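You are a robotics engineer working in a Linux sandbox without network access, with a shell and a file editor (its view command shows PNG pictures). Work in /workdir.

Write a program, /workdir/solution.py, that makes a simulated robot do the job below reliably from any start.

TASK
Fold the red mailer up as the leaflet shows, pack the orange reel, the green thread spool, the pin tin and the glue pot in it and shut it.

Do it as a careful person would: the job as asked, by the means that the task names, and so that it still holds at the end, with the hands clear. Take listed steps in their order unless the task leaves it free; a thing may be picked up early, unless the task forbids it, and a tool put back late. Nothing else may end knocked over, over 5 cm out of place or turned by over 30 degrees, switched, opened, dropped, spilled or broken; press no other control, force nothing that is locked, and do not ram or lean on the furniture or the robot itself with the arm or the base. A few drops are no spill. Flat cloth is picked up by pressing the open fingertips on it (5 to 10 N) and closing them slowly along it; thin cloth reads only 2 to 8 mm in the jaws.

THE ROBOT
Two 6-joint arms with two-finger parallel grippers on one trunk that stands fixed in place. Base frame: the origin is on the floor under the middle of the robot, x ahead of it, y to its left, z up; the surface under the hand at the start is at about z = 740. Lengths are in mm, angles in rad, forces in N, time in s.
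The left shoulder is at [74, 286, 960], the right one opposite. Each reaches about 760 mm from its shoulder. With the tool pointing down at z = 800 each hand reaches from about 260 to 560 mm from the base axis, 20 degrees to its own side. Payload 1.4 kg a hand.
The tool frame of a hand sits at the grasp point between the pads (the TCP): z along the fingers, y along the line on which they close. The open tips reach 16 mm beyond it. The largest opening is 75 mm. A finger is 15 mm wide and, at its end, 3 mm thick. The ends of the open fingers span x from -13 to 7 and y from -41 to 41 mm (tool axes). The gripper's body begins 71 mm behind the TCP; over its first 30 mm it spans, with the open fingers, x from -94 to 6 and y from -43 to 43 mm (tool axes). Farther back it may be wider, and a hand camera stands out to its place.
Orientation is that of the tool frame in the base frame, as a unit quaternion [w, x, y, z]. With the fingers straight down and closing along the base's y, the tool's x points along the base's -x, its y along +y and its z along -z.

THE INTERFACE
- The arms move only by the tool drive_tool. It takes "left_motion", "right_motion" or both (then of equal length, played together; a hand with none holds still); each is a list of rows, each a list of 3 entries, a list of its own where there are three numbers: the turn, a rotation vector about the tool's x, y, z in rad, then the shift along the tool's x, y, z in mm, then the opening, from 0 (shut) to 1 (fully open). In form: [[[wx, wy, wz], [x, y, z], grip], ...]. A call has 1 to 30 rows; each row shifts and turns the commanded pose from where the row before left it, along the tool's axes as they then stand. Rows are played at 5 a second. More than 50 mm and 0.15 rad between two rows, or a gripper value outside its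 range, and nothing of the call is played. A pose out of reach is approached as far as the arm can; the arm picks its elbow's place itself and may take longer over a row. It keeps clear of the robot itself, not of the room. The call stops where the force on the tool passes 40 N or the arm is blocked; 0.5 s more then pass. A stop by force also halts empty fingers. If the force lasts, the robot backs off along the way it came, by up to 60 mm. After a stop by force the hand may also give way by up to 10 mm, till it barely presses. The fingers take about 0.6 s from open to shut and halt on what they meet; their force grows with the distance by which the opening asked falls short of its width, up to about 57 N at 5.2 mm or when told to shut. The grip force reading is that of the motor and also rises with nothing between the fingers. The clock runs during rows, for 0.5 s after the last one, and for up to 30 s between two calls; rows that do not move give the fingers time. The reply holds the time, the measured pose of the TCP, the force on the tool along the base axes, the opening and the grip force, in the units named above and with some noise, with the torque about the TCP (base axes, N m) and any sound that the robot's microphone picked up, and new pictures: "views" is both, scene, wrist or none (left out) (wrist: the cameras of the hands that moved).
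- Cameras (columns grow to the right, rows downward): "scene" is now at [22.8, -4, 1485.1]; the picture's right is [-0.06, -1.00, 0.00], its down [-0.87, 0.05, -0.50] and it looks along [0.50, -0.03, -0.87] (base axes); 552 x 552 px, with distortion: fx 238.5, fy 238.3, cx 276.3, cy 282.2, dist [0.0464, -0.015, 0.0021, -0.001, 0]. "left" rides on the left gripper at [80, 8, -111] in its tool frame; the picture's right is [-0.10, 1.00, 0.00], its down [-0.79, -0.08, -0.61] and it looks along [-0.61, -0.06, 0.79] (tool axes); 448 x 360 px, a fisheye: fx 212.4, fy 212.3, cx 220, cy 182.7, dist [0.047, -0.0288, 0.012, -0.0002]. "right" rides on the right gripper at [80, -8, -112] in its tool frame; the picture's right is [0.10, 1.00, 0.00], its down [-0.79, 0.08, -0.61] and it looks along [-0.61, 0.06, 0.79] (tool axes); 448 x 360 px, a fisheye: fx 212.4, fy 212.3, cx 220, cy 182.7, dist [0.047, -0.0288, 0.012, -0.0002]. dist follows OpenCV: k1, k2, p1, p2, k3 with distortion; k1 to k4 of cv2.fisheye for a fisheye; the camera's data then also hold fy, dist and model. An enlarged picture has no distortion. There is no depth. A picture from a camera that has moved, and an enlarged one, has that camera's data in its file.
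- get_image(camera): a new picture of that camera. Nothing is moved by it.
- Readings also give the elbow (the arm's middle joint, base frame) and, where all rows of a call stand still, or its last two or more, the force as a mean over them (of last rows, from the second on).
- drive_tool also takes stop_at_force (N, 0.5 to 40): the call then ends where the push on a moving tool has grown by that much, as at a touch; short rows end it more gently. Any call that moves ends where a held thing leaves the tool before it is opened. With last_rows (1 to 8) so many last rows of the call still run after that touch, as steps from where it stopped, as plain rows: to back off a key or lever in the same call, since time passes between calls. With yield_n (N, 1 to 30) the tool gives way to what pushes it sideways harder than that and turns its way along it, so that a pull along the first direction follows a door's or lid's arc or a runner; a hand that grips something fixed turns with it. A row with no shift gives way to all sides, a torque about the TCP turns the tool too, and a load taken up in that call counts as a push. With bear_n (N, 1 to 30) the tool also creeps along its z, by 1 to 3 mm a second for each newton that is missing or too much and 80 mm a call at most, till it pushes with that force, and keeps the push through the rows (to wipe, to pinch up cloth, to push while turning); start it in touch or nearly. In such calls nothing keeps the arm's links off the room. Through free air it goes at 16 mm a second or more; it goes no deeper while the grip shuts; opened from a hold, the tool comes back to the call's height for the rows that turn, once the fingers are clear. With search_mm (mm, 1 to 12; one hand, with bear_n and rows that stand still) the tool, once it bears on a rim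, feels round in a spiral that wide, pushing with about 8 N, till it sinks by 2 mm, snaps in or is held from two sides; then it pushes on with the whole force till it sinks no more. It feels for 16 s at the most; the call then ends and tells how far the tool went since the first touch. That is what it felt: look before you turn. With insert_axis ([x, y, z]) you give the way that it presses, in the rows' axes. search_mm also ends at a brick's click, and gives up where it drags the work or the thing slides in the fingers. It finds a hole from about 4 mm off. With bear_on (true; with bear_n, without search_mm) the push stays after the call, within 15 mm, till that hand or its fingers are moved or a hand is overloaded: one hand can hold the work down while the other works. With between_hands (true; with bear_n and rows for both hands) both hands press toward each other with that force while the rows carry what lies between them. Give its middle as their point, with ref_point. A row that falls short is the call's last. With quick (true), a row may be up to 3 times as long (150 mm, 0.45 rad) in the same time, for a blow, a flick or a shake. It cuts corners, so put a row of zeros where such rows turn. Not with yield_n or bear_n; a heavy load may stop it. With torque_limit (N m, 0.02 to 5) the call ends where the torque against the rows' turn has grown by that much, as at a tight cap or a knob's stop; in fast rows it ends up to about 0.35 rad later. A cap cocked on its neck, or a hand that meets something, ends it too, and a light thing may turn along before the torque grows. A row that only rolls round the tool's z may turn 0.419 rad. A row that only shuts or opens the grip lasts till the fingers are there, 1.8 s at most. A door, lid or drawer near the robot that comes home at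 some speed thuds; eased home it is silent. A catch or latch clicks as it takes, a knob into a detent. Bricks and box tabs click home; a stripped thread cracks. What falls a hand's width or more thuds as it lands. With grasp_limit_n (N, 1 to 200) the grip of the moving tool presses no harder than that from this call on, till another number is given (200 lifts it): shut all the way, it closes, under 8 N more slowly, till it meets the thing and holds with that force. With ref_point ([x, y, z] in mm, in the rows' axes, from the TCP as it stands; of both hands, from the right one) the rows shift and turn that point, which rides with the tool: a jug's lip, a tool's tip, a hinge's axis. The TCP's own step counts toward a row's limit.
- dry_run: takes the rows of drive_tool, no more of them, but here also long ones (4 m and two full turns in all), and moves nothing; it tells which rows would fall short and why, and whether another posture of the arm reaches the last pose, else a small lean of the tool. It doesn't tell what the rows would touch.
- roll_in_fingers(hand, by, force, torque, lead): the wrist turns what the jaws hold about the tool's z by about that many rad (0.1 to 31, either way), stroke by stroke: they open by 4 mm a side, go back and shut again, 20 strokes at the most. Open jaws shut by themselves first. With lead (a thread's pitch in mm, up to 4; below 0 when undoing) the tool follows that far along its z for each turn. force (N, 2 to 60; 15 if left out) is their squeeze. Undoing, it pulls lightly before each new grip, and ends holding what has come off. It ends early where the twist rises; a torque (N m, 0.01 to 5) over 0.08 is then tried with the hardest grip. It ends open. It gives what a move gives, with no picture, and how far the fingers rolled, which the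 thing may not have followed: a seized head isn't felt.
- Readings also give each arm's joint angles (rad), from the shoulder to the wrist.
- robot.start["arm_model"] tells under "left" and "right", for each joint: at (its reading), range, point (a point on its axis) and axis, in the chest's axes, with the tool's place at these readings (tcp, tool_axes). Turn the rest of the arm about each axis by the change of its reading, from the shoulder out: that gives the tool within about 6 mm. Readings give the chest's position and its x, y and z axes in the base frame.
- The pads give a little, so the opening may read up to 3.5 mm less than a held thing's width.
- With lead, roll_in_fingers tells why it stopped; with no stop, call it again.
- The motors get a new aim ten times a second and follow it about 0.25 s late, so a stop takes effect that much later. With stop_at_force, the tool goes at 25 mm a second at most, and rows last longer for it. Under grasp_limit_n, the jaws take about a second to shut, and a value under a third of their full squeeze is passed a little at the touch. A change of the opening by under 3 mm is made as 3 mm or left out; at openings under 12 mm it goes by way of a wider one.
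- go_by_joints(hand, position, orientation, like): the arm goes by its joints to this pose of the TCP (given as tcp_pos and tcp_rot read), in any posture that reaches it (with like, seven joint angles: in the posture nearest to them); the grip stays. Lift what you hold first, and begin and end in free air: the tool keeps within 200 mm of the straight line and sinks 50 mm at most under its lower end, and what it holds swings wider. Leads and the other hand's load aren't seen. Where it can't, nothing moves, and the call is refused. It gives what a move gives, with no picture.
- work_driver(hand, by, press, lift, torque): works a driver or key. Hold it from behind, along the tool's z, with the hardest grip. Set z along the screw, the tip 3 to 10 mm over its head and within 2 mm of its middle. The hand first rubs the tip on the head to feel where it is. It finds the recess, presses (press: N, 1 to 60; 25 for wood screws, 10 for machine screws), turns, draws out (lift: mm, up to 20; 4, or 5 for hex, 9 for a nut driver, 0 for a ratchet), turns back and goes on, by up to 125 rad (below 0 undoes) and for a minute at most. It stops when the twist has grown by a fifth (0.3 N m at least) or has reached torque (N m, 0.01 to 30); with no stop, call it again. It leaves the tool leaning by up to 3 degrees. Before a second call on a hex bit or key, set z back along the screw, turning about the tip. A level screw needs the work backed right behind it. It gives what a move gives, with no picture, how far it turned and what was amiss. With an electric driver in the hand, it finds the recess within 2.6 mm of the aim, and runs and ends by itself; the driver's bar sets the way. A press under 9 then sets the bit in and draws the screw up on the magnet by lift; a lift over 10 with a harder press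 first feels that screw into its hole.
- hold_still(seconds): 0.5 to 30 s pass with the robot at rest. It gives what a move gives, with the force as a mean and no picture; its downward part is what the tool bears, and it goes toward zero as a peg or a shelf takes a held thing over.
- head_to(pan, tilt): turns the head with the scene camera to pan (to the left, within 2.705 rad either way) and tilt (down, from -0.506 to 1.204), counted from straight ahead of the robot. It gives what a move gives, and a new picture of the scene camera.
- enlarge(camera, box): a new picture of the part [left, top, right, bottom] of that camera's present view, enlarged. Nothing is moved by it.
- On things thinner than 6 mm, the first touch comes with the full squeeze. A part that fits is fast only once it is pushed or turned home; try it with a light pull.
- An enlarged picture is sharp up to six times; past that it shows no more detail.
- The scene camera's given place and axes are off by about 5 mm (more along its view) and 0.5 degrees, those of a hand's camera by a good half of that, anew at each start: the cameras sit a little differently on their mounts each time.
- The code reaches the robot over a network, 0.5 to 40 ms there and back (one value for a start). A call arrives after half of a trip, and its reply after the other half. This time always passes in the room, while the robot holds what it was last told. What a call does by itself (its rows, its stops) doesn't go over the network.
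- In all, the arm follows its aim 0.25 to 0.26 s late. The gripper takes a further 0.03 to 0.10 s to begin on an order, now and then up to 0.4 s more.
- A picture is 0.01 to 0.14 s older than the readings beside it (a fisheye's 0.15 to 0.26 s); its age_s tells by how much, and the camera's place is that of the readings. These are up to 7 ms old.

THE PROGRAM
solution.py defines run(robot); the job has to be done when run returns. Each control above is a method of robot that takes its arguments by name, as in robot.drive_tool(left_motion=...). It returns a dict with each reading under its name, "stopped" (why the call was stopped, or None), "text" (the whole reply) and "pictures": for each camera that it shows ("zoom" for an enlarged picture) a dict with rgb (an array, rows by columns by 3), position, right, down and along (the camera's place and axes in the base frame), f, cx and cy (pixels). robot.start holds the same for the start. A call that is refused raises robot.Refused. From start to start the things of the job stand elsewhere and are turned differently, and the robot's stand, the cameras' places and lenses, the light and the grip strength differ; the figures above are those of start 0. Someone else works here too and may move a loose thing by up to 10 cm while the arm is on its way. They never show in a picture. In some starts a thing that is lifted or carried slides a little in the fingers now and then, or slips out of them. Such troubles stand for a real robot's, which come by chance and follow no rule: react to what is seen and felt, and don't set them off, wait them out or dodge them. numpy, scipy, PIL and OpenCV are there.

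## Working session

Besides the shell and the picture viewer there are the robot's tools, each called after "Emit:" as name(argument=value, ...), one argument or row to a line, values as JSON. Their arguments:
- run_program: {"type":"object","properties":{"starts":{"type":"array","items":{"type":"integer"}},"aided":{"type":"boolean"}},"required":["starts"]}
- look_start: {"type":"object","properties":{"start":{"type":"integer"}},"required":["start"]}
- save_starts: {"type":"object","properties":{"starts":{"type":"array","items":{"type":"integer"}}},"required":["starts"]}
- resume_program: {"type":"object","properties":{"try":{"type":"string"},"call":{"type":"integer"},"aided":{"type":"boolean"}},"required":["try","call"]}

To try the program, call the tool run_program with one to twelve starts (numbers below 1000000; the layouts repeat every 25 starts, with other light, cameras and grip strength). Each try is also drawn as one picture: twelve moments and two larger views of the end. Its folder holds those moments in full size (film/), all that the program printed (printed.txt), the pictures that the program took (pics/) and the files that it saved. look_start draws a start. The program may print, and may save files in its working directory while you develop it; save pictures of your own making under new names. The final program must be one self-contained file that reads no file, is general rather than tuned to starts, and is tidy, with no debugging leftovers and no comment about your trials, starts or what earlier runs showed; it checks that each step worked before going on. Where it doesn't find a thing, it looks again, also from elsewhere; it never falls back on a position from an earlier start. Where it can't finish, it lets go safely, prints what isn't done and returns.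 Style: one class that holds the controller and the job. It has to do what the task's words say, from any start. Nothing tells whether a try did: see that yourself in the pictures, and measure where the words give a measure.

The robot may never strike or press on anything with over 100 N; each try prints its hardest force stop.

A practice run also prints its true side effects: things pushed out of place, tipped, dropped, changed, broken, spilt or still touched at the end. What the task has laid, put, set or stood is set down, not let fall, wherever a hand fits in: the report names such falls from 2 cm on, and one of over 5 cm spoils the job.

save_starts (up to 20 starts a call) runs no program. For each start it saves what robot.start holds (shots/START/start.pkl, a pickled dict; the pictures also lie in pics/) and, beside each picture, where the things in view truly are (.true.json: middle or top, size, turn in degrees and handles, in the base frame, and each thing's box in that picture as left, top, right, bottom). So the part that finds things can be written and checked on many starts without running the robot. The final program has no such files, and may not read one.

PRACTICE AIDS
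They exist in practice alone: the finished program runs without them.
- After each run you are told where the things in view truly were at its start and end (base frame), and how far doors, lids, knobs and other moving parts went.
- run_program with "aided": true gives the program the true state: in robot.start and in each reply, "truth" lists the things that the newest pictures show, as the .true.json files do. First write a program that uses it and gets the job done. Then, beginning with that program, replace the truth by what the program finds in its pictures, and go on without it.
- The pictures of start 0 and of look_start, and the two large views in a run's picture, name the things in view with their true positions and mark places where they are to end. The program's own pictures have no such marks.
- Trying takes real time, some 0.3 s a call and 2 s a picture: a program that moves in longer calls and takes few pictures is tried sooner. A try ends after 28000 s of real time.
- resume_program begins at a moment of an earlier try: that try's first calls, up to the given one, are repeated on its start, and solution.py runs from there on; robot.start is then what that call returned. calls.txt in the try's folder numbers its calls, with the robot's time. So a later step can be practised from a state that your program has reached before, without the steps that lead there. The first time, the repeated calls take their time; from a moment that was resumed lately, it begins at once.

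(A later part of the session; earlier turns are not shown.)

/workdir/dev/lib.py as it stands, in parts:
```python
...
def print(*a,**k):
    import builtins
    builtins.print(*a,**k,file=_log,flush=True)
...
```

Emit:
run_program(
  starts=[300,301,302,305,309,316,317,319,320,321,322,324],
)

```text
start 300: the program ran to its end; ended at 1298 s after 734 calls; force stops 0; side effects: none; picture: runs/102_start300/film.png
truly, at the start (base frame, mm): red mailer middle [451.0, -97.0, 741.0], turned -70.0 degrees; orange reel middle [391.0, 200.0, 748.0], turned 45.0 degrees; red mailer inside top [455.0, -96.0, 743.0], turned -70.0 degrees; green thread spool middle [435.0, 292.0, 753.0], turned -106.0 degrees; pin tin middle [441.0, -368.0, 748.0], turned -40.0 degrees; glue pot middle [523.0, -369.0, 753.0], turned 74.0 degrees; red mailer left inner wall middle [387.0, 80.0, 741.0], turned to 0.0 degrees (shut 90.0, open 0.0); red mailer left wall top middle [398.0, 50.0, 741.0], turned to 0.0 degrees (shut 90.0, open 0.0); red mailer left front ear middle [332.0, -18.0, 741.0], turned to -0.0 degrees (shut 90.0, open 0.0); red mailer left outer wall middle [409.0, 19.0, 741.0], turned to -0.0 degrees (shut 90.0, open 0.0); red mailer left back ear middle [492.0, 40.0, 741.0], turned to 0.0 degrees (shut 90.0, open 0.0); red mailer front wall middle [370.0, -126.0, 741.0], turned to 0.0 degrees (shut 90.0, open 0.0); red mailer back wall middle [532.0, -68.0, 741.0], turned to -0.0 degrees (shut 90.0, open 0.0); red mailer left lid wing middle [577.0, 59.0, 741.0], turned to 0.0 degrees (shut 90.0, open 0.0); red mailer lid middle [611.0, -39.0, 741.0], turned to -0.0 degrees (shut 90.0, open 0.0); red mailer right front ear middle [410.0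, -234.0, 741.0], turned to -0.0 degrees (shut 90.0, open 0.0)
truly, at the end (base frame, mm): red mailer middle [416.0, 7.0, 741.0], turned -87.0 degrees; green thread spool middle [403.0, 28.0, 756.0], turned -118.0 degrees; leaflet middle [644.0, 401.0, 873.0], turned -88.0 degrees
truly, parts that move: red mailer left inner wall turns from 90 (shut) to 0 (open) degrees: 0 at the start, -0.1 to 108.3 on the way, 89.9 at the end; red mailer left wall top turns from 90 (shut) to 0 (open) degrees: 0 at the start, 0 to 99.3 on the way, 89.5 at the end; red mailer left front ear turns from 90 (shut) to 0 (open) degrees: -0 at the start, -31.7 to 165.2 on the way, 89.5 at the end; red mailer left outer wall turns from 90 (shut) to 0 (open) degrees: -0 at the start, -0 to 90.5 on the way, 89.5 at the end; red mailer left back ear turns from 90 (shut) to 0 (open) degrees: 0 at the start, -74.6 to 164 on the way, 89.5 at the end; red mailer front wall turns from 90 (shut) to 0 (open) degrees: 0 at the start, 0 to 149.7 on the way, 89.2 at the end; red mailer back wall turns from 90 (shut) to 0 (open) degrees: -0 at the start, -0.1 to 161.9 on the way, 91.2 at the end; red mailer left lid wing turns from 90 (shut) to 0 (open) degrees: 0 at the start, 0 to 172 on the way, 91.4 at the end
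The mailer is folded, packed and shut.

start 301: the program ran to its end; ended at 1349 s after 760 calls; force stops 0; side effects: none; picture: runs/102_start301/film.png
truly, at the start (base frame, mm): red mailer middle [479.0, -229.0, 741.0], turned -32.0 degrees; orange reel middle [315.0, -1.0, 748.0], turned -70.0 degrees; red mailer inside top [481.0, -226.0, 743.0], turned -32.0 degrees; green thread spool middle [376.0, 107.0, 753.0], turned -172.0 degrees; pin tin middle [357.0, -501.0, 748.0], turned 108.0 degrees; glue pot middle [519.0, -448.0, 753.0], turned 169.0 degrees; red mailer left inner wall middle [319.0, -129.0, 741.0], turned to 0.0 degrees (shut 90.0, open 0.0); red mailer left front ear middle [336.0, -240.0, 741.0], turned to -0.0 degrees (shut 90.0, open 0.0); red mailer left wall top middle [347.0, -146.0, 741.0], turned to 0.0 degrees (shut 90.0, open 0.0); red mailer left back ear middle [426.0, -96.0, 741.0], turned to 0.0 degrees (shut 90.0, open 0.0); red mailer left outer wall middle [374.0, -164.0, 741.0], turned to -0.0 degrees (shut 90.0, open 0.0); red mailer front wall middle [433.0, -302.0, 741.0], turned to 0.0 degrees (shut 90.0, open 0.0); red mailer left lid wing middle [482.0, -29.0, 741.0], turned to 0.0 degrees (shut 90.0, open 0.0); red mailer back wall middle [524.0, -156.0, 741.0], turned to -0.0 degrees (shut 90.0, open 0.0); red mailer right front ear middle [531.0, -362.0, 741.0], turned to -0.0 degrees (shut 90.0, open 0.0); red mailer lid middle [569.0, -85.0, 741.0], turned to -0.0 degrees (shut 90.0, open 0.0)
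truly, at the end (base frame, mm): red mailer middle [421.0, 12.0, 741.0], turned -87.0 degrees; green thread spool middle [403.0, 30.0, 756.0], turned -151.0 degrees
truly, parts that move: red mailer left inner wall turns from 90 (shut) to 0 (open) degrees: 0 at the start, -0.1 to 110.1 on the way, 90.4 at the end; red mailer left front ear turns from 90 (shut) to 0 (open) degrees: -0 at the start, -32.3 to 165.1 on the way, 89.5 at the end; red mailer left wall top turns from 90 (shut) to 0 (open) degrees: 0 at the start, 0 to 99.4 on the way, 89 at the end; red mailer left back ear turns from 90 (shut) to 0 (open) degrees: 0 at the start, -68.5 to 161.6 on the way, 89.5 at the end; red mailer left outer wall turns from 90 (shut) to 0 (open) degrees: -0 at the start, -0 to 90.4 on the way, 89.5 at the end; red mailer front wall turns from 90 (shut) to 0 (open) degrees: 0 at the start, 0 to 149.8 on the way, 89.2 at the end; red mailer left lid wing turns from 90 (shut) to 0 (open) degrees: 0 at the start, 0 to 169.1 on the way, 89.4 at the end; red mailer back wall turns from 90 (shut) to 0 (open) degrees: -0 at the start, -0 to 160.5 on the way, 91.2 at the end
The mailer is folded, packed and shut.

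start 302: the program ran to its end; ended at 1348 s after 776 calls; force stops 0; side effects: none; picture: runs/102_start302/film.png
truly, at the start (base frame, mm): red mailer middle [475.0, -39.0, 741.0], turned 80.0 degrees; orange reel middle [267.0, 203.0, 748.0], turned -173.0 degrees; red mailer inside top [471.0, -38.0, 743.0], turned 80.0 degrees; green thread spool middle [379.0, 257.0, 753.0], turned 112.0 degrees; pin tin middle [363.0, -286.0, 748.0], turned 83.0 degrees; glue pot middle [577.0, -236.0, 753.0], turned 164.0 degrees; red mailer left lid wing middle [288.0, -111.0, 741.0], turned to 0.0 degrees (shut 90.0, open 0.0); red mailer left back ear middle [372.0, -137.0, 741.0], turned to 0.0 degrees (shut 90.0, open 0.0); red mailer lid middle [307.0, -9.0, 741.0], turned to -0.0 degrees (shut 90.0, open 0.0); red mailer back wall middle [390.0, -24.0, 741.0], turned to -0.0 degrees (shut 90.0, open 0.0); red mailer left outer wall middle [454.0, -160.0, 741.0], turned to -0.0 degrees (shut 90.0, open 0.0); red mailer tuck flap middle [228.0, 5.0, 741.0], turned to -0.0 degrees (shut 90.0, open 0.0); red mailer left wall top middle [448.0, -193.0, 741.0], turned to 0.0 degrees (shut 90.0, open 0.0); red mailer left inner wall middle [442.0, -224.0, 741.0], turned to 0.0 degrees (shut 90.0, open 0.0); red mailer right lid wing middle [324.0, 93.0, 741.0], turned to 0.0 degrees (shut 90.0, open 0.0); red mailer right back ear middle [412.0, 89.0, 741.0], turned to 0.0 degrees (shut 90.0, open 0.0)
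truly, at the end (base frame, mm): red mailer middle [408.0, -12.0, 741.0], turned -87.0 degrees; green thread spool middle [391.0, 6.0, 756.0], turned 130.0 degrees
truly, parts that move: red mailer left lid wing turns from 90 (shut) to 0 (open) degrees: 0 at the start, 0 to 172 on the way, 91 at the end; red mailer left back ear turns from 90 (shut) to 0 (open) degrees: 0 at the start, -70.3 to 159.2 on the way, 89.5 at the end; red mailer lid turns from 90 (shut) to 0 (open) degrees: -0 at the start, -8.6 to 91.2 on the way, 91.2 at the end; red mailer back wall turns from 90 (shut) to 0 (open) degrees: -0 at the start, -0 to 160.9 on the way, 91.2 at the end; red mailer left outer wall turns from 90 (shut) to 0 (open) degrees: -0 at the start, -0 to 90.5 on the way, 89.5 at the end; red mailer tuck flap turns from 90 (shut) to 0 (open) degrees: -0 at the start, -0 to 119.7 on the way, 88.4 at the end; red mailer left wall top turns from 90 (shut) to 0 (open) degrees: 0 at the start, 0 to 99.4 on the way, 88.8 at the end; red mailer left inner wall turns from 90 (shut) to 0 (open) degrees: 0 at the start, -1.5 to 108.2 on the way, 90.5 at the end
Setback: the grip missed the orange reel
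The mailer is folded, packed and shut.

start 305: the program ran to its end; ended at 1210 s after 679 calls; force stops 0; side effects: none; picture: runs/102_start305/film.png
truly, at the start (base frame, mm): red mailer middle [426.0, 31.0, 741.0], turned -86.0 degrees; orange reel middle [574.0, 229.0, 748.0], turned -153.0 degrees; red mailer inside top [430.0, 32.0, 743.0], turned -86.0 degrees; green thread spool middle [437.0, 371.0, 753.0], turned 53.0 degrees; pin tin middle [378.0, -299.0, 748.0], turned 17.0 degrees; glue pot middle [532.0, -209.0, 753.0], turned -68.0 degrees; red mailer right front ear middle [350.0, -90.0, 741.0], turned to -0.0 degrees (shut 90.0, open 0.0); red mailer left front ear middle [333.0, 139.0, 741.0], turned to -0.0 degrees (shut 90.0, open 0.0); red mailer right wall top middle [437.0, -124.0, 741.0], turned to 0.0 degrees (shut 90.0, open 0.0); red mailer right outer wall middle [435.0, -91.0, 741.0], turned to -0.0 degrees (shut 90.0, open 0.0); red mailer right inner wall middle [440.0, -156.0, 741.0], turned to 0.0 degrees (shut 90.0, open 0.0); red mailer front wall middle [340.0, 25.0, 741.0], turned to 0.0 degrees (shut 90.0, open 0.0); red mailer left outer wall middle [416.0, 154.0, 741.0], turned to -0.0 degrees (shut 90.0, open 0.0); red mailer left wall top middle [414.0, 187.0, 741.0], turned to 0.0 degrees (shut 90.0, open 0.0); red mailer left inner wall middle [411.0, 219.0, 741.0], turned to 0.0 degrees (shut 90.0, open 0.0); red mailer right back ear middle [519.0, -77.0, 741.0], turned to 0.0 degrees (shut 90.0, open 0.0)
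truly, at the end (base frame, mm): red mailer middle [404.0, -1.0, 741.0], turned -88.0 degrees; green thread spool middle [389.0, 18.0, 756.0], turned 40.0 degrees
truly, parts that move: red mailer right front ear turns from 90 (shut) to 0 (open) degrees: -0 at the start, -30.5 to 163.6 on the way, 89.5 at the end; red mailer left front ear turns from 90 (shut) to 0 (open) degrees: -0 at the start, -30.5 to 166.4 on the way, 89.5 at the end; red mailer right wall top turns from 90 (shut) to 0 (open) degrees: 0 at the start, -0.1 to 99.4 on the way, 88.3 at the end; red mailer right outer wall turns from 90 (shut) to 0 (open) degrees: -0 at the start, -0 to 90.4 on the way, 89.5 at the end; red mailer right inner wall turns from 90 (shut) to 0 (open) degrees: 0 at the start, -0.1 to 109.6 on the way, 91 at the end; red mailer front wall turns from 90 (shut) to 0 (open) degrees: 0 at the start, 0 to 149.5 on the way, 89.2 at the end; red mailer left outer wall turns from 90 (shut) to 0 (open) degrees: -0 at the start, -0 to 90.5 on the way, 89.5 at the end; red mailer left wall top turns from 90 (shut) to 0 (open) degrees: 0 at the start, -0.1 to 99 on the way, 90.1 at the end
The mailer is folded, packed and shut.

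start 309: the program ran to its end; ended at 1267 s after 723 calls; force stops 0; side effects: none; picture: runs/102_start309/film.png
truly, at the start (base frame, mm): red mailer middle [422.0, 54.0, 741.0], turned -94.0 degrees; orange reel middle [495.0, 340.0, 748.0], turned 14.0 degrees; red mailer inside top [426.0, 53.0, 743.0], turned -94.0 degrees; green thread spool middle [360.0, 349.0, 753.0], turned 1.0 degrees; pin tin middle [463.0, -319.0, 748.0], turned 98.0 degrees; glue pot middle [240.0, -205.0, 753.0], turned 94.0 degrees; red mailer left front ear middle [346.0, 174.0, 741.0], turned to -0.0 degrees (shut 90.0, open 0.0); red mailer right front ear middle [329.0, -55.0, 741.0], turned to -0.0 degrees (shut 90.0, open 0.0); red mailer left outer wall middle [431.0, 176.0, 741.0], turned to -0.0 degrees (shut 90.0, open 0.0); red mailer left wall top middle [434.0, 209.0, 741.0], turned to 0.0 degrees (shut 90.0, open 0.0); red mailer right inner wall middle [408.0, -134.0, 741.0], turned to 0.0 degrees (shut 90.0, open 0.0); red mailer right wall top middle [410.0, -102.0, 741.0], turned to 0.0 degrees (shut 90.0, open 0.0); red mailer left inner wall middle [436.0, 241.0, 741.0], turned to 0.0 degrees (shut 90.0, open 0.0); red mailer right outer wall middle [413.0, -69.0, 741.0], turned to -0.0 degrees (shut 90.0, open 0.0); red mailer front wall middle [336.0, 60.0, 741.0], turned to 0.0 degrees (shut 90.0, open 0.0); red mailer left back ear middle [515.0, 162.0, 741.0], turned to 0.0 degrees (shut 90.0, open 0.0)
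truly, at the end (base frame, mm): red mailer middle [407.0, -4.0, 741.0], turned -87.0 degrees; green thread spool middle [396.0, 18.0, 756.0], turned -60.0 degrees
truly, parts that move: red mailer left front ear turns from 90 (shut) to 0 (open) degrees: -0 at the start, -32.5 to 163.8 on the way, 89.5 at the end; red mailer right front ear turns from 90 (shut) to 0 (open) degrees: -0 at the start, -32.5 to 165 on the way, 89.5 at the end; red mailer left outer wall turns from 90 (shut) to 0 (open) degrees: -0 at the start, -0 to 90.4 on the way, 89.5 at the end; red mailer left wall top turns from 90 (shut) to 0 (open) degrees: 0 at the start, -0.1 to 99.4 on the way, 88.3 at the end; red mailer right inner wall turns from 90 (shut) to 0 (open) degrees: 0 at the start, -1.5 to 109.7 on the way, 90.3 at the end; red mailer right wall top turns from 90 (shut) to 0 (open) degrees: 0 at the start, -0.1 to 99.2 on the way, 89 at the end; red mailer left inner wall turns from 90 (shut) to 0 (open) degrees: 0 at the start, -1.3 to 110.2 on the way, 91 at the end; red mailer right outer wall turns from 90 (shut) to 0 (open) degrees: -0 at the start, -0 to 90.5 on the way, 89.5 at the end
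The mailer is folded, packed and shut.

start 316: the program ran to its end; ended at 1235 s after 688 calls; force stops 0; side effects: none; picture: runs/102_start316/film.png
truly, at the start (base frame, mm): red mailer middle [407.0, 78.0, 741.0], turned -111.0 degrees; orange reel middle [297.0, 398.0, 748.0], turned 172.0 degrees; red mailer inside top [411.0, 77.0, 743.0], turned -111.0 degrees; green thread spool middle [435.0, 336.0, 753.0], turned 124.0 degrees; pin tin middle [534.0, -257.0, 748.0], turned -82.0 degrees; glue pot middle [448.0, -187.0, 753.0], turned -139.0 degrees; red mailer right front ear middle [287.0, 1.0, 741.0], turned to -0.0 degrees (shut 90.0, open 0.0); red mailer right wall top middle [351.0, -67.0, 741.0], turned to 0.0 degrees (shut 90.0, open 0.0); red mailer right inner wall middle [340.0, -97.0, 741.0], turned to 0.0 degrees (shut 90.0, open 0.0); red mailer right outer wall middle [363.0, -37.0, 741.0], turned to -0.0 degrees (shut 90.0, open 0.0); red mailer front wall middle [327.0, 109.0, 741.0], turned to 0.0 degrees (shut 90.0, open 0.0); red mailer right back ear middle [445.0, -59.0, 741.0], turned to 0.0 degrees (shut 90.0, open 0.0); red mailer left front ear middle [369.0, 216.0, 741.0], turned to -0.0 degrees (shut 90.0, open 0.0); red mailer left outer wall middle [451.0, 193.0, 741.0], turned to -0.0 degrees (shut 90.0, open 0.0); red mailer left wall top middle [463.0, 224.0, 741.0], turned to 0.0 degrees (shut 90.0, open 0.0); red mailer back wall middle [487.0, 48.0, 741.0], turned to -0.0 degrees (shut 90.0, open 0.0)
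truly, at the end (base frame, mm): red mailer middle [401.0, -4.0, 741.0], turned -86.0 degrees; green thread spool middle [383.0, 17.0, 756.0], turned 126.0 degrees
truly, parts that move: red mailer right front ear turns from 90 (shut) to 0 (open) degrees: -0 at the start, -31.2 to 162.9 on the way, 89.5 at the end; red mailer right wall top turns from 90 (shut) to 0 (open) degrees: 0 at the start, -0.1 to 99.2 on the way, 87.7 at the end; red mailer right inner wall turns from 90 (shut) to 0 (open) degrees: 0 at the start, -0.1 to 111.1 on the way, 91.6 at the end; red mailer right outer wall turns from 90 (shut) to 0 (open) degrees: -0 at the start, -0 to 90.4 on the way, 89.5 at the end; red mailer front wall turns from 90 (shut) to 0 (open) degrees: 0 at the start, 0 to 149.6 on the way, 89.2 at the end; red mailer right back ear turns from 90 (shut) to 0 (open) degrees: 0 at the start, -72.2 to 165.3 on the way, 89.5 at the end; red mailer left front ear turns from 90 (shut) to 0 (open) degrees: -0 at the start, -31.2 to 165.9 on the way, 89.5 at the end; red mailer left outer wall turns from 90 (shut) to 0 (open) degrees: -0 at the start, -0 to 90.5 on the way, 89.5 at the end
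The mailer is folded, packed and shut.

start 317: the program ran to its end; ended at 1262 s after 715 calls; force stops 0; side effects: none; picture: runs/102_start317/film.png
truly, at the start (base frame, mm): red mailer middle [452.0, -166.0, 741.0], turned -95.0 degrees; orange reel middle [600.0, 36.0, 748.0], turned -41.0 degrees; red mailer inside top [456.0, -166.0, 743.0], turned -95.0 degrees; green thread spool middle [654.0, 167.0, 753.0], turned -153.0 degrees; pin tin middle [576.0, -361.0, 748.0], turned -97.0 degrees; glue pot middle [476.0, -450.0, 753.0], turned -54.0 degrees; red mailer right inner wall middle [437.0, -353.0, 741.0], turned to 0.0 degrees (shut 90.0, open 0.0); red mailer right front ear middle [358.0, -273.0, 741.0], turned to -0.0 degrees (shut 90.0, open 0.0); red mailer right wall top middle [439.0, -321.0, 741.0], turned to 0.0 degrees (shut 90.0, open 0.0); red mailer right outer wall middle [442.0, -288.0, 741.0], turned to -0.0 degrees (shut 90.0, open 0.0)
truly, at the end (base frame, mm): red mailer middle [409.0, -2.0, 741.0], turned -87.0 degrees; green thread spool middle [393.0, 16.0, 756.0], turned -167.0 degrees
truly, parts that move: red mailer right inner wall turns from 90 (shut) to 0 (open) degrees: 0 at the start, -1.5 to 107.3 on the way, 89.7 at the end; red mailer right front ear turns from 90 (shut) to 0 (open) degrees: -0 at the start, -36.9 to 163.4 on the way, 89.5 at the end; red mailer right wall top turns from 90 (shut) to 0 (open) degrees: 0 at the start, 0 to 99.3 on the way, 89.6 at the end; red mailer right outer wall turns from 90 (shut) to 0 (open) degrees: -0 at the start, -0 to 90.5 on the way, 89.5 at the end; red mailer right back ear turns from 90 (shut) to 0 (open) degrees: 0 at the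 start, -72.7 to 167.5 on the way, 89.5 at the end; red mailer front wall turns from 90 (shut) to 0 (open) degrees: 0 at the start, 0 to 151 on the way, 89.2 at the end; red mailer right lid wing turns from 90 (shut) to 0 (open) degrees: 0 at the start, 0 to 172 on the way, 90.9 at the end; red mailer left front ear turns from 90 (shut) to 0 (open) degrees: -0 at the start, -36.9 to 163.3 on the way, 89.5 at the end
The mailer is folded, packed and shut.

start 319: the program ran to its end; ended at 1266 s after 718 calls; force stops 0; side effects: none; picture: runs/102_start319/film.png
truly, at the start (base frame, mm): red mailer middle [475.0, -85.0, 741.0], turned 148.0 degrees; orange reel middle [380.0, 207.0, 748.0], turned -32.0 degrees; red mailer inside top [473.0, -88.0, 743.0], turned 148.0 degrees; green thread spool middle [501.0, 142.0, 753.0], turned -46.0 degrees; pin tin middle [408.0, -482.0, 748.0], turned 101.0 degrees; glue pot middle [608.0, -337.0, 753.0], turned -127.0 degrees; red mailer right inner wall middle [316.0, 16.0, 741.0], turned to 0.0 degrees (shut 90.0, open 0.0); red mailer right wall top middle [343.0, -1.0, 741.0], turned to 0.0 degrees (shut 90.0, open 0.0); red mailer right outer wall middle [371.0, -19.0, 741.0], turned to -0.0 degrees (shut 90.0, open 0.0); red mailer right back ear middle [333.0, -95.0, 741.0], turned to 0.0 degrees (shut 90.0, open 0.0); red mailer right front ear middle [423.0, 48.0, 741.0], turned to -0.0 degrees (shut 90.0, open 0.0); red mailer right lid wing middle [296.0, -174.0, 741.0], turned to 0.0 degrees (shut 90.0, open 0.0); red mailer back wall middle [429.0, -158.0, 741.0], turned to -0.0 degrees (shut 90.0, open 0.0); red mailer front wall middle [521.0, -13.0, 741.0], turned to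 0.0 degrees (shut 90.0, open 0.0); red mailer tuck flap middle [340.0, -297.0, 741.0], turned to -0.0 degrees (shut 90.0, open 0.0); red mailer lid middle [384.0, -229.0, 741.0], turned to -0.0 degrees (shut 90.0, open 0.0)
truly, at the end (base frame, mm): red mailer middle [405.0, -11.0, 741.0], turned -88.0 degrees; green thread spool middle [391.0, 10.0, 756.0], turned -32.0 degrees
truly, parts that move: red mailer right inner wall turns from 90 (shut) to 0 (open) degrees: 0 at the start, -1.5 to 110.2 on the way, 90 at the end; red mailer right wall top turns from 90 (shut) to 0 (open) degrees: 0 at the start, -0.1 to 99.2 on the way, 89.3 at the end; red mailer right outer wall turns from 90 (shut) to 0 (open) degrees: -0 at the start, -0 to 90.5 on the way, 89.5 at the end; red mailer right back ear turns from 90 (shut) to 0 (open) degrees: 0 at the start, -67 to 164.6 on the way, 89.5 at the end; red mailer right front ear turns from 90 (shut) to 0 (open) degrees: -0 at the start, -33.9 to 166.8 on the way, 89.5 at the end; red mailer right lid wing turns from 90 (shut) to 0 (open) degrees: 0 at the start, 0 to 168.9 on the way, 89.5 at the end; red mailer back wall turns from 90 (shut) to 0 (open) degrees: -0 at the start, -0 to 160.2 on the way, 91.2 at the end; red mailer front wall turns from 90 (shut) to 0 (open) degrees: 0 at the start, 0 to 150.3 on the way, 89.2 at the end
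The mailer is folded, packed and shut.

start 320: the program ran to its end; ended at 1216 s after 686 calls; force stops 0; side effects: none; picture: runs/102_start320/film.png
truly, at the start (base frame, mm): red mailer middle [521.0, 46.0, 741.0], turned 146.0 degrees; orange reel middle [314.0, 357.0, 748.0], turned 40.0 degrees; red mailer inside top [519.0, 42.0, 743.0], turned 146.0 degrees; green thread spool middle [298.0, 229.0, 753.0], turned -120.0 degrees; pin tin middle [404.0, -301.0, 748.0], turned -32.0 degrees; glue pot middle [549.0, -244.0, 753.0], turned 87.0 degrees; red mailer right inner wall middle [366.0, 151.0, 741.0], turned to 0.0 degrees (shut 90.0, open 0.0); red mailer right wall top middle [392.0, 133.0, 741.0], turned to 0.0 degrees (shut 90.0, open 0.0); red mailer right outer wall middle [419.0, 115.0, 741.0], turned to -0.0 degrees (shut 90.0, open 0.0); red mailer right front ear middle [474.0, 180.0, 741.0], turned to -0.0 degrees (shut 90.0, open 0.0); red mailer right back ear middle [379.0, 40.0, 741.0], turned to 0.0 degrees (shut 90.0, open 0.0); red mailer tuck flap middle [380.0, -162.0, 741.0], turned to -0.0 degrees (shut 90.0, open 0.0); red mailer right lid wing middle [339.0, -38.0, 741.0], turned to 0.0 degrees (shut 90.0, open 0.0); red mailer lid middle [425.0, -95.0, 741.0], turned to -0.0 degrees (shut 90.0, open 0.0); red mailer front wall middle [569.0, 116.0, 741.0], turned to 0.0 degrees (shut 90.0, open 0.0); red mailer back wall middle [473.0, -26.0, 741.0], turned to -0.0 degrees (shut 90.0, open 0.0)
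truly, at the end (base frame, mm): red mailer middle [408.0, -7.0, 741.0], turned -89.0 degrees; green thread spool middle [388.0, 16.0, 756.0], turned -49.0 degrees
truly, parts that move: red mailer right inner wall turns from 90 (shut) to 0 (open) degrees: 0 at the start, -1.4 to 107.1 on the way, 90.4 at the end; red mailer right wall top turns from 90 (shut) to 0 (open) degrees: 0 at the start, -0.1 to 99.5 on the way, 88.9 at the end; red mailer right outer wall turns from 90 (shut) to 0 (open) degrees: -0 at the start, -0 to 90.4 on the way, 89.5 at the end; red mailer right front ear turns from 90 (shut) to 0 (open) degrees: -0 at the start, -30.1 to 163.7 on the way, 89.5 at the end; red mailer right back ear turns from 90 (shut) to 0 (open) degrees: 0 at the start, -53.6 to 165 on the way, 89.5 at the end; red mailer tuck flap turns from 90 (shut) to 0 (open) degrees: -0 at the start, -0 to 117.2 on the way, 88.4 at the end; red mailer right lid wing turns from 90 (shut) to 0 (open) degrees: 0 at the start, 0 to 172 on the way, 91.9 at the end; red mailer lid turns from 90 (shut) to 0 (open) degrees: -0 at the start, -4.9 to 91.2 on the way, 91.2 at the end
The mailer is folded, packed and shut.

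start 321: the program ran to its end; ended at 1272 s after 721 calls; force stops 0; side effects: none; picture: runs/102_start321/film.png
truly, at the start (base frame, mm): red mailer middle [395.0, 3.0, 741.0], turned -121.0 degrees; orange reel middle [348.0, 242.0, 748.0], turned -162.0 degrees; red mailer inside top [398.0, 0.0, 743.0], turned -121.0 degrees; green thread spool middle [626.0, 182.0, 753.0], turned 173.0 degrees; pin tin middle [640.0, -233.0, 748.0], turned -152.0 degrees; glue pot middle [577.0, -407.0, 753.0], turned 153.0 degrees; red mailer front wall middle [321.0, 47.0, 741.0], turned to 0.0 degrees (shut 90.0, open 0.0); red mailer left front ear middle [382.0, 145.0, 741.0], turned to -0.0 degrees (shut 90.0, open 0.0); red mailer left outer wall middle [459.0, 107.0, 741.0], turned to -0.0 degrees (shut 90.0, open 0.0); red mailer right front ear middle [262.0, -51.0, 741.0], turned to -0.0 degrees (shut 90.0, open 0.0); red mailer left wall top middle [476.0, 136.0, 741.0], turned to 0.0 degrees (shut 90.0, open 0.0); red mailer right inner wall middle [296.0, -158.0, 741.0], turned to 0.0 degrees (shut 90.0, open 0.0); red mailer right wall top middle [313.0, -130.0, 741.0], turned to 0.0 degrees (shut 90.0, open 0.0); red mailer left inner wall middle [493.0, 163.0, 741.0], turned to 0.0 degrees (shut 90.0, open 0.0); red mailer right outer wall middle [330.0, -102.0, 741.0], turned to -0.0 degrees (shut 90.0, open 0.0); red mailer back wall middle [468.0, -42.0, 741.0], turned to -0.0 degrees (shut 90.0, open 0.0)
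truly, at the end (base frame, mm): red mailer middle [416.0, -9.0, 741.0], turned -88.0 degrees; green thread spool middle [401.0, 11.0, 756.0], turned -173.0 degrees
truly, parts that move: red mailer front wall turns from 90 (shut) to 0 (open) degrees: 0 at the start, 0 to 150.3 on the way, 89.2 at the end; red mailer left front ear turns from 90 (shut) to 0 (open) degrees: -0 at the start, -33.9 to 166.4 on the way, 89.5 at the end; red mailer left outer wall turns from 90 (shut) to 0 (open) degrees: -0 at the start, -0 to 90.5 on the way, 89.5 at the end; red mailer right front ear turns from 90 (shut) to 0 (open) degrees: -0 at the start, -33.9 to 164.8 on the way, 89.5 at the end; red mailer left wall top turns from 90 (shut) to 0 (open) degrees: 0 at the start, 0 to 99 on the way, 88.1 at the end; red mailer right inner wall turns from 90 (shut) to 0 (open) degrees: 0 at the start, -1.3 to 111.1 on the way, 90.3 at the end; red mailer right wall top turns from 90 (shut) to 0 (open) degrees: 0 at the start, -0.1 to 99.4 on the way, 89 at the end; red mailer left inner wall turns from 90 (shut) to 0 (open) degrees: 0 at the start, -1.2 to 109.6 on the way, 91.2 at the end
The mailer is folded, packed and shut.

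start 322: the program ran to its end; ended at 1261 s after 707 calls; force stops 0; side effects: none; picture: runs/102_start322/film.png
truly, at the start (base frame, mm): red mailer middle [473.0, -121.0, 741.0], turned -131.0 degrees; orange reel middle [453.0, 323.0, 748.0], turned -130.0 degrees; red mailer inside top [476.0, -124.0, 743.0], turned -131.0 degrees; green thread spool middle [383.0, 176.0, 753.0], turned -59.0 degrees; pin tin middle [345.0, -474.0, 748.0], turned 64.0 degrees; glue pot middle [466.0, -423.0, 753.0], turned 100.0 degrees; red mailer right wall top middle [371.0, -239.0, 741.0], turned to 0.0 degrees (shut 90.0, open 0.0); red mailer right inner wall middle [350.0, -263.0, 741.0], turned to 0.0 degrees (shut 90.0, open 0.0); red mailer right outer wall middle [393.0, -214.0, 741.0], turned to -0.0 degrees (shut 90.0, open 0.0); red mailer right front ear middle [334.0, -152.0, 741.0], turned to -0.0 degrees (shut 90.0, open 0.0); red mailer right back ear middle [462.0, -263.0, 741.0], turned to 0.0 degrees (shut 90.0, open 0.0); red mailer front wall middle [409.0, -65.0, 741.0], turned to 0.0 degrees (shut 90.0, open 0.0); red mailer left front ear middle [485.0, 21.0, 741.0], turned to -0.0 degrees (shut 90.0, open 0.0); red mailer back wall middle [539.0, -177.0, 741.0], turned to -0.0 degrees (shut 90.0, open 0.0); red mailer right lid wing middle [535.0, -311.0, 741.0], turned to 0.0 degrees (shut 90.0, open 0.0); red mailer lid middle [602.0, -233.0, 741.0], turned to -0.0 degrees (shut 90.0, open 0.0)
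truly, at the end (base frame, mm): red mailer middle [409.0, -6.0, 741.0], turned -88.0 degrees; green thread spool middle [394.0, 14.0, 756.0], turned -27.0 degrees
truly, parts that move: red mailer right wall top turns from 90 (shut) to 0 (open) degrees: 0 at the start, -0.1 to 99.1 on the way, 88.5 at the end; red mailer right inner wall turns from 90 (shut) to 0 (open) degrees: 0 at the start, -0.1 to 110.1 on the way, 90.8 at the end; red mailer right outer wall turns from 90 (shut) to 0 (open) degrees: -0 at the start, -0 to 90.5 on the way, 89.5 at the end; red mailer right front ear turns from 90 (shut) to 0 (open) degrees: -0 at the start, -31.1 to 163.3 on the way, 89.5 at the end; red mailer right back ear turns from 90 (shut) to 0 (open) degrees: 0 at the start, -74.7 to 164.9 on the way, 89.5 at the end; red mailer front wall turns from 90 (shut) to 0 (open) degrees: 0 at the start, 0 to 149.5 on the way, 89.1 at the end; red mailer left front ear turns from 90 (shut) to 0 (open) degrees: -0 at the start, -31.1 to 164.5 on the way, 89.5 at the end; red mailer back wall turns from 90 (shut) to 0 (open) degrees: -0 at the start, -0.1 to 161.8 on the way, 91.3 at the end
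The mailer is folded, packed and shut.

start 324: the program ran to its end; ended at 1258 s after 712 calls; force stops 0; side effects: none; picture: runs/102_start324/film.png
truly, at the start (base frame, mm): red mailer middle [441.0, -41.0, 741.0], turned -75.0 degrees; orange reel middle [335.0, 239.0, 748.0], turned -17.0 degrees; red mailer inside top [445.0, -40.0, 743.0], turned -75.0 degrees; green thread spool middle [521.0, 208.0, 753.0], turned -32.0 degrees; pin tin middle [342.0, -353.0, 748.0], turned -68.0 degrees; glue pot middle [505.0, -315.0, 753.0], turned -179.0 degrees; red mailer right front ear middle [390.0, -174.0, 741.0], turned to -0.0 degrees (shut 90.0, open 0.0); red mailer front wall middle [359.0, -64.0, 741.0], turned to 0.0 degrees (shut 90.0, open 0.0); red mailer right outer wall middle [474.0, -160.0, 741.0], turned to -0.0 degrees (shut 90.0, open 0.0); red mailer right wall top middle [483.0, -191.0, 741.0], turned to 0.0 degrees (shut 90.0, open 0.0); red mailer right inner wall middle [491.0, -223.0, 741.0], turned to 0.0 degrees (shut 90.0, open 0.0); red mailer right back ear middle [553.0, -129.0, 741.0], turned to 0.0 degrees (shut 90.0, open 0.0); red mailer left front ear middle [329.0, 47.0, 741.0], turned to -0.0 degrees (shut 90.0, open 0.0); red mailer back wall middle [524.0, -18.0, 741.0], turned to -0.0 degrees (shut 90.0, open 0.0); red mailer left outer wall middle [409.0, 77.0, 741.0], turned to -0.0 degrees (shut 90.0, open 0.0); red mailer left wall top middle [400.0, 109.0, 741.0], turned to 0.0 degrees (shut 90.0, open 0.0)
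truly, at the end (base frame, mm): red mailer middle [401.0, -6.0, 741.0], turned -88.0 degrees; green thread spool middle [386.0, 17.0, 756.0], turned -17.0 degrees
truly, parts that move: red mailer right front ear turns from 90 (shut) to 0 (open) degrees: -0 at the start, -30.6 to 165.9 on the way, 89.5 at the end; red mailer front wall turns from 90 (shut) to 0 (open) degrees: 0 at the start, 0 to 149.4 on the way, 89.1 at the end; red mailer right outer wall turns from 90 (shut) to 0 (open) degrees: -0 at the start, -0 to 90.4 on the way, 89.5 at the end; red mailer right wall top turns from 90 (shut) to 0 (open) degrees: 0 at the start, -0.1 to 98.9 on the way, 89.7 at the end; red mailer right inner wall turns from 90 (shut) to 0 (open) degrees: 0 at the start, -0.1 to 108.1 on the way, 89.6 at the end; red mailer right back ear turns from 90 (shut) to 0 (open) degrees: 0 at the start, -73.4 to 164.9 on the way, 89.5 at the end; red mailer left front ear turns from 90 (shut) to 0 (open) degrees: -0 at the start, -30.6 to 163 on the way, 89.5 at the end; red mailer back wall turns from 90 (shut) to 0 (open) degrees: -0 at the start, -0.1 to 161.5 on the way, 91.3 at the end
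The mailer is folded, packed and shut.
```

```bash
cd /workdir && cmp solution.py final_v1.py && echo same && cat ends.py && python3 ends.py 102; ls -d runs/102_*; ls runs/102_* | head -40
```

```text
same
import sys,glob
from PIL import Image, ImageDraw
R=sorted(glob.glob(f'/workdir/runs/{sys.argv[1]}_*'))
W=Image.new('RGB',(4*380,((len(R)+3)//4)*300))
for i,r in enumerate(R):
    f=sorted(glob.glob(r+'/pics/*_right.png'))[-1]
    im=Image.open(f).convert('RGB').resize((380,305)).point(lambda v:255*(v/255)**0.7)
    ImageDraw.Draw(im).text((5,5),r[-8:],fill='yellow'); W.paste(im,(i%4*380,i//4*300))
W.save('/workdir/pics/m1.png')
runs/102_start300
runs/102_start301
runs/102_start302
runs/102_start305
runs/102_start309
runs/102_start316
runs/102_start317
runs/102_start319
runs/102_start320
runs/102_start321
runs/102_start322
runs/102_start324
runs/102_start300:
calls.txt
film
film.png
pics
printed.txt
solution.py

runs/102_start301:
calls.txt
film
film.png
pics
printed.txt
solution.py

runs/102_start302:
calls.txt
film
film.png
pics
printed.txt
solution.py

runs/102_start305:
calls.txt
film
film.png
pics
printed.txt
solution.py

runs/102_start309:
calls.txt
film
film.png
pics
printed.txt
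solution.py
```

View /workdir/pics/m1.png

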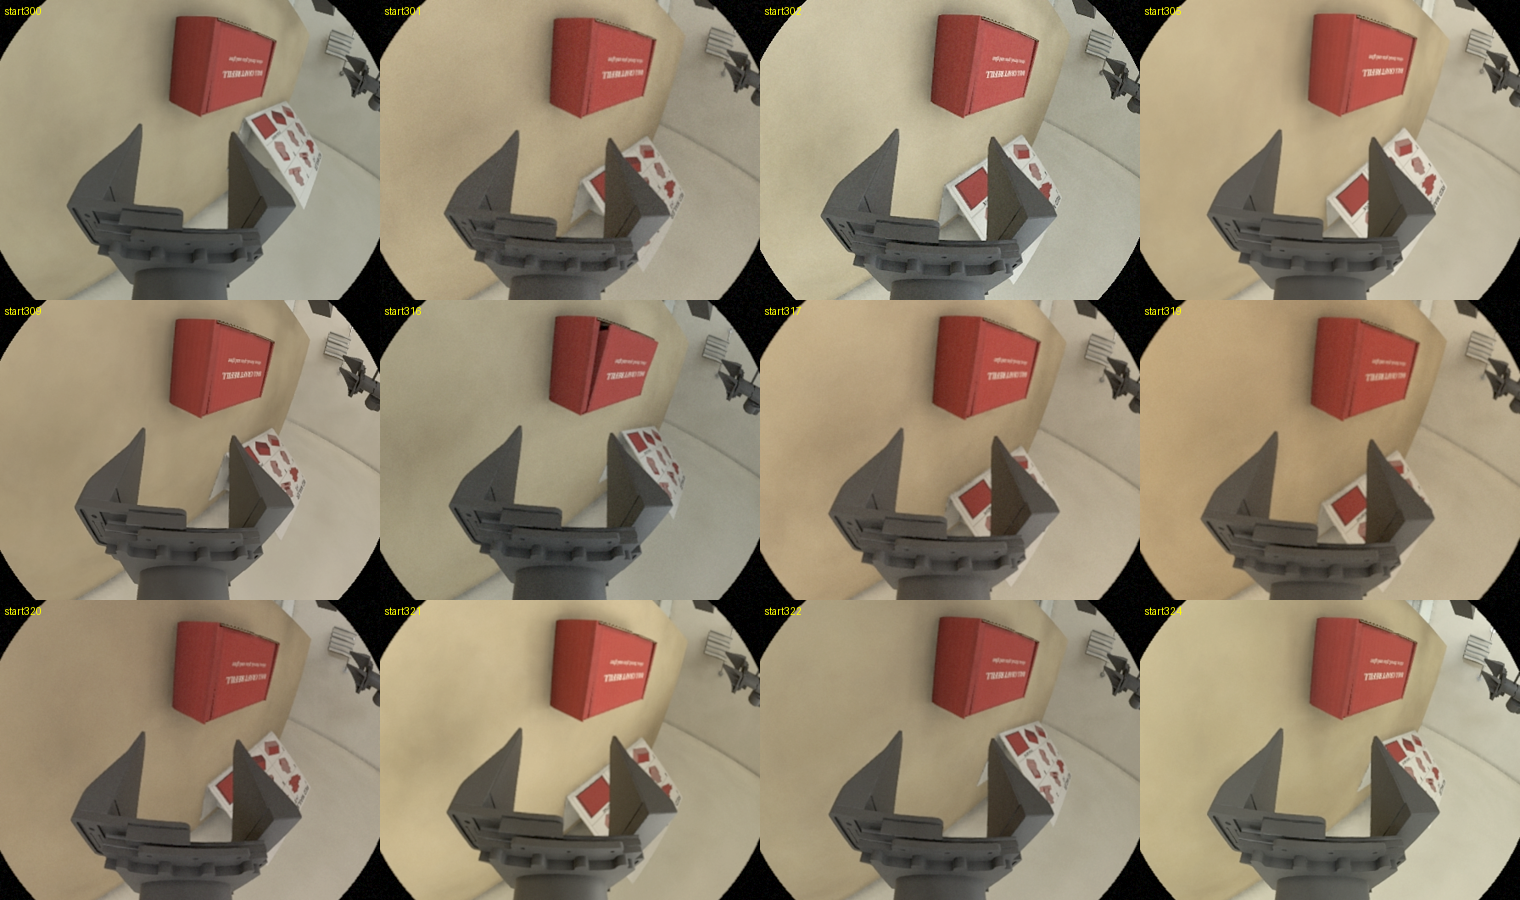

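```bash
cd /workdir && for r in runs/102_*; do echo "== $r"; cat $r/printed.txt; done; ls runs/102_start300/film; ls runs/102_start300/pics | grep png | tail -30
```

```text
== runs/102_start300
The mailer is folded, packed and shut.
== runs/102_start301
The mailer is folded, packed and shut.
== runs/102_start302
Setback: the grip missed the orange reel
The mailer is folded, packed and shut.
== runs/102_start305
The mailer is folded, packed and shut.
== runs/102_start309
The mailer is folded, packed and shut.
== runs/102_start316
The mailer is folded, packed and shut.
== runs/102_start317
The mailer is folded, packed and shut.
== runs/102_start319
The mailer is folded, packed and shut.
== runs/102_start320
The mailer is folded, packed and shut.
== runs/102_start321
The mailer is folded, packed and shut.
== runs/102_start322
The mailer is folded, packed and shut.
== runs/102_start324
The mailer is folded, packed and shut.
00_0s.png
01_41s.png
02_82s.png
03_133s.png
04_209s.png
05_294s.png
06_455s.png
07_596s.png
08_734s.png
09_911s.png
10_1068s.png
11_1298s.png
607_zoom.png
632_zoom.png
633_zoom.png
634_zoom.png
637_right.png
645_zoom.png
653_zoom.png
664_zoom.png
665_zoom.png
666_zoom.png
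669_left.png
677_zoom.png
685_zoom.png
696_zoom.png
697_zoom.png
698_zoom.png
701_right.png
709_zoom.png
717_zoom.png
728_zoom.png
740_zoom.png
741_zoom.png
742_zoom.png
745_left.png
752_zoom.png
760_zoom.png
761_zoom.png
762_zoom.png
791_zoom.png
793_right.png
```

```bash
cd /workdir && ls runs/102_start316/pics | grep png | tail -12; tail -45 runs/102_start316/calls.txt | cut -c1-220; ls runs/102_start316/film
```

```text
673_zoom.png
681_zoom.png
693_zoom.png
694_zoom.png
695_zoom.png
698_left.png
705_zoom.png
713_zoom.png
714_zoom.png
715_zoom.png
744_zoom.png
746_right.png
644 1139.9 s drive_tool
645 1141.2 s drive_tool
646 1143.4 s drive_tool
647 1143.4 s enlarge
648 1146.2 s drive_tool
649 1149.0 s drive_tool
650 1150.4 s drive_tool
651 1151.5 s drive_tool
652 1153.3 s drive_tool
653 1155.4 s drive_tool
654 1159.6 s drive_tool
655 1159.6 s enlarge
656 1160.0 s enlarge
657 1160.3 s enlarge
658 1163.6 s drive_tool
659 1165.8 s drive_tool
660 1166.8 s drive_tool
661 1167.7 s drive_tool
662 1168.7 s drive_tool
663 1175.3 s drive_tool
664 1177.1 s drive_tool
665 1180.0 s drive_tool
666 1182.0 s drive_tool
667 1183.2 s drive_tool
668 1187.7 s drive_tool
669 1189.3 s drive_tool
670 1191.2 s drive_tool
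671 1193.3 s drive_tool
672 1195.1 s drive_tool
673 1196.4 s drive_tool
674 1197.8 s drive_tool
675 1199.1 s drive_tool
676 1201.0 s drive_tool
677 1202.9 s drive_tool
678 1204.2 s drive_tool
679 1206.4 s drive_tool
680 1210.1 s drive_tool
681 1213.3 s drive_tool
682 1219.3 s drive_tool
683 1225.9 s drive_tool
684 1227.4 s drive_tool
685 1227.5 s enlarge
686 1231.3 s drive_tool
687 1231.4 s get_image
688 1235.1 s drive_tool
00_0s.png
01_41s.png
02_77s.png
03_127s.png
04_183s.png
05_286s.png
06_401s.png
07_595s.png
08_695s.png
09_862s.png
10_1011s.png
11_1235s.png
```

View /workdir/runs/102_start316/film.png

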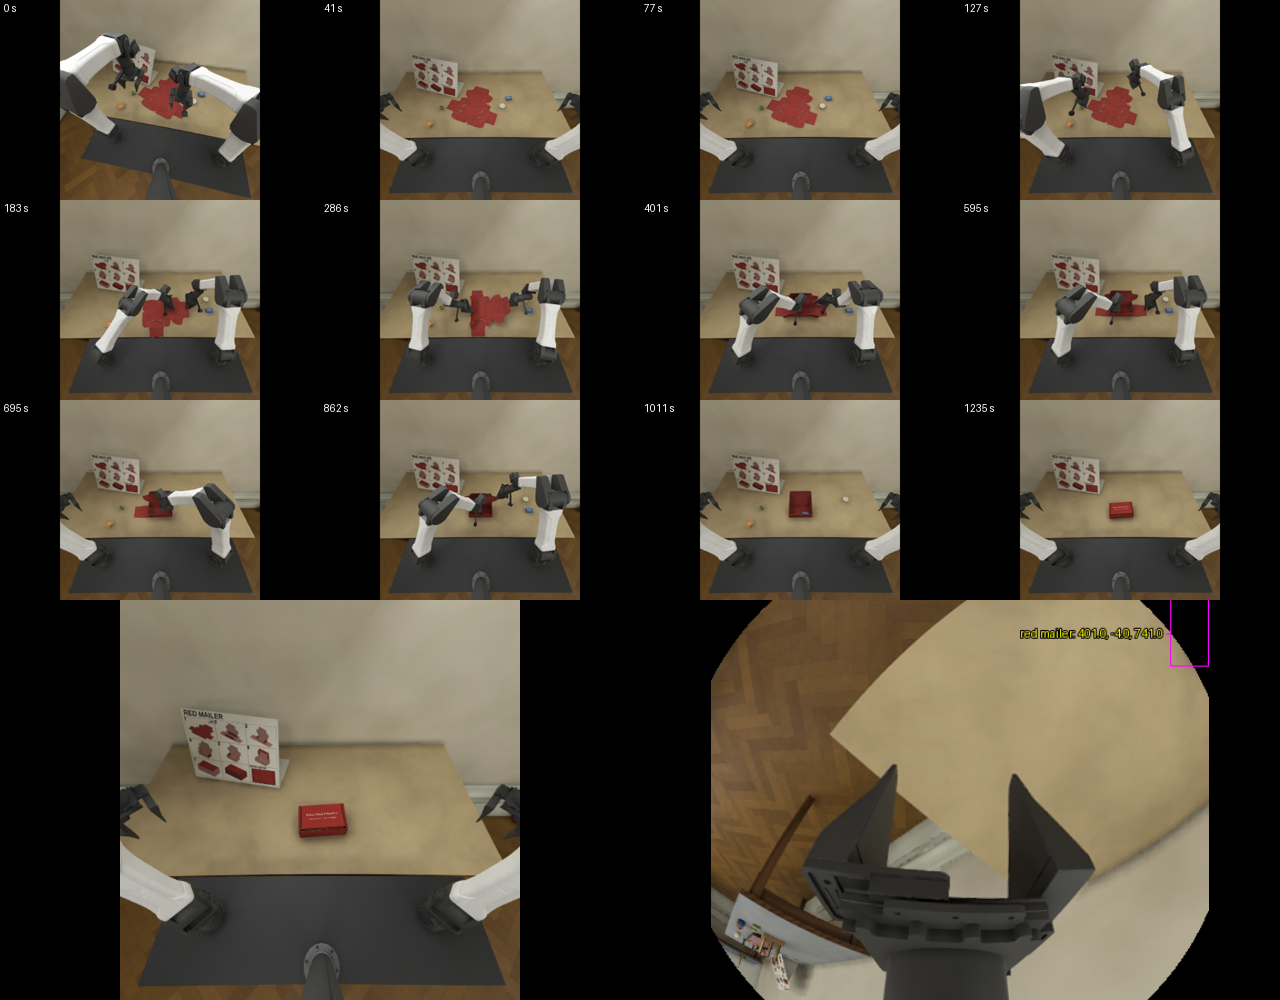

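```bash
cd /workdir && python3 - <<'E'
from PIL import Image
r='runs/102_start316/pics/'
g=lambda im: im.point(lambda v:255*(v/255)**0.7)
a=g(Image.open(r+'744_zoom.png').convert('RGB')); b=g(Image.open(r+'746_right.png').convert('RGB').crop((180,0,360,160)).resize((720,640),Image.LANCZOS)); c=g(Image.open(r+'715_zoom.png').convert('RGB'))
r2='runs/102_start317/pics/'
import glob
d=g(Image.open(sorted(glob.glob(r2+'*_zoom.png'))[-1]).convert('RGB')); e=g(Image.open(sorted(glob.glob(r2+'*_right.png'))[-1]).convert('RGB').crop((180,0,360,160)).resize((720,640),Image.LANCZOS))
print(a.size,c.size)
W=Image.new('RGB',(1800,1200))
W.paste(c.resize((560,560)),(0,0));W.paste(a.resize((560,560)),(560,0));W.paste(b.resize((660,587)),(1120,0))
W.paste(d.resize((560,560)),(560,600));W.paste(e.resize((660,587)),(1120,600))
W.save('pics/m2.png')
E
grep -n "def " solution.py | sed -n 1,400p | tail -45
```

```text
(552, 552) (552, 552)
1311:        def goal(up, press=0):
1321:    def turn_wing(self, hand):
1323:        def goal(angle, radius, drive=0.0):
1341:    def wing_is_in(self, hand):
1348:    def map_table(self):
1357:    def spot(self, item, view, middle, half, least=0.5):
1366:    def search_table(self, item, least):
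1373:    def find_item(self, item):
1384:    def at_item(place, grip, opening=OPEN, up=0.0):
1389:    def ease_of(self, item, place, grip):
1401:    def grips_on(self, item, packing):
1414:    def draw_in(self, item):
1428:    def pick(self, item, grip):
1445:    def still_holds(self):
1452:    def let_go(self, by=8):
1460:    def put_down(self, place, grip):
1468:    def put_back(self):
1478:    def parking(self, item, grip, edge, tilt):
1486:        def merit(down):
1497:    def set_aside(self, item, lane):
1523:    def clear_lane(self):
1535:    def in_box(self, item, out, ahead, up=0.0, opening=0.0):
1538:    def gate(self, item, out, opening=0.0):
1543:    def lower_in(self, item, out, ahead, up=0.0, opening=0.0):
1548:    def leave_box(self, item, out, ahead):
1554:    def inside(self, item):
1559:    def set_in(self, item):
1574:    def stroke_for(self, item):
1582:    def shove(self, item, start, end):
1592:    def pack(self, item):
1607:    def on_cover(self, panel, lid, flap, distance):
1612:    def at_cover(self, point, tilt, opening, push, finger=-1, out=0):
1617:    def backstop(self, out=0, ahead=64, force=0.0):
1621:    def tuck_flap(self):
1626:        def on_edge(lid, flap, press=0.0, off=0.0):
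1633:        def on_face(lid, flap, opening=62, drive=0.0):
1638:        def astride(lid, flap):
1667:    def press_lid(self):
1669:        def on_lid(lid, press):
1680:    def shut(self):
1690:    def is_shut(self):
1703:    def achieve(self, act, check):
1721:    def steps(self):
1734:    def run(self):
1743:def run(robot):
```

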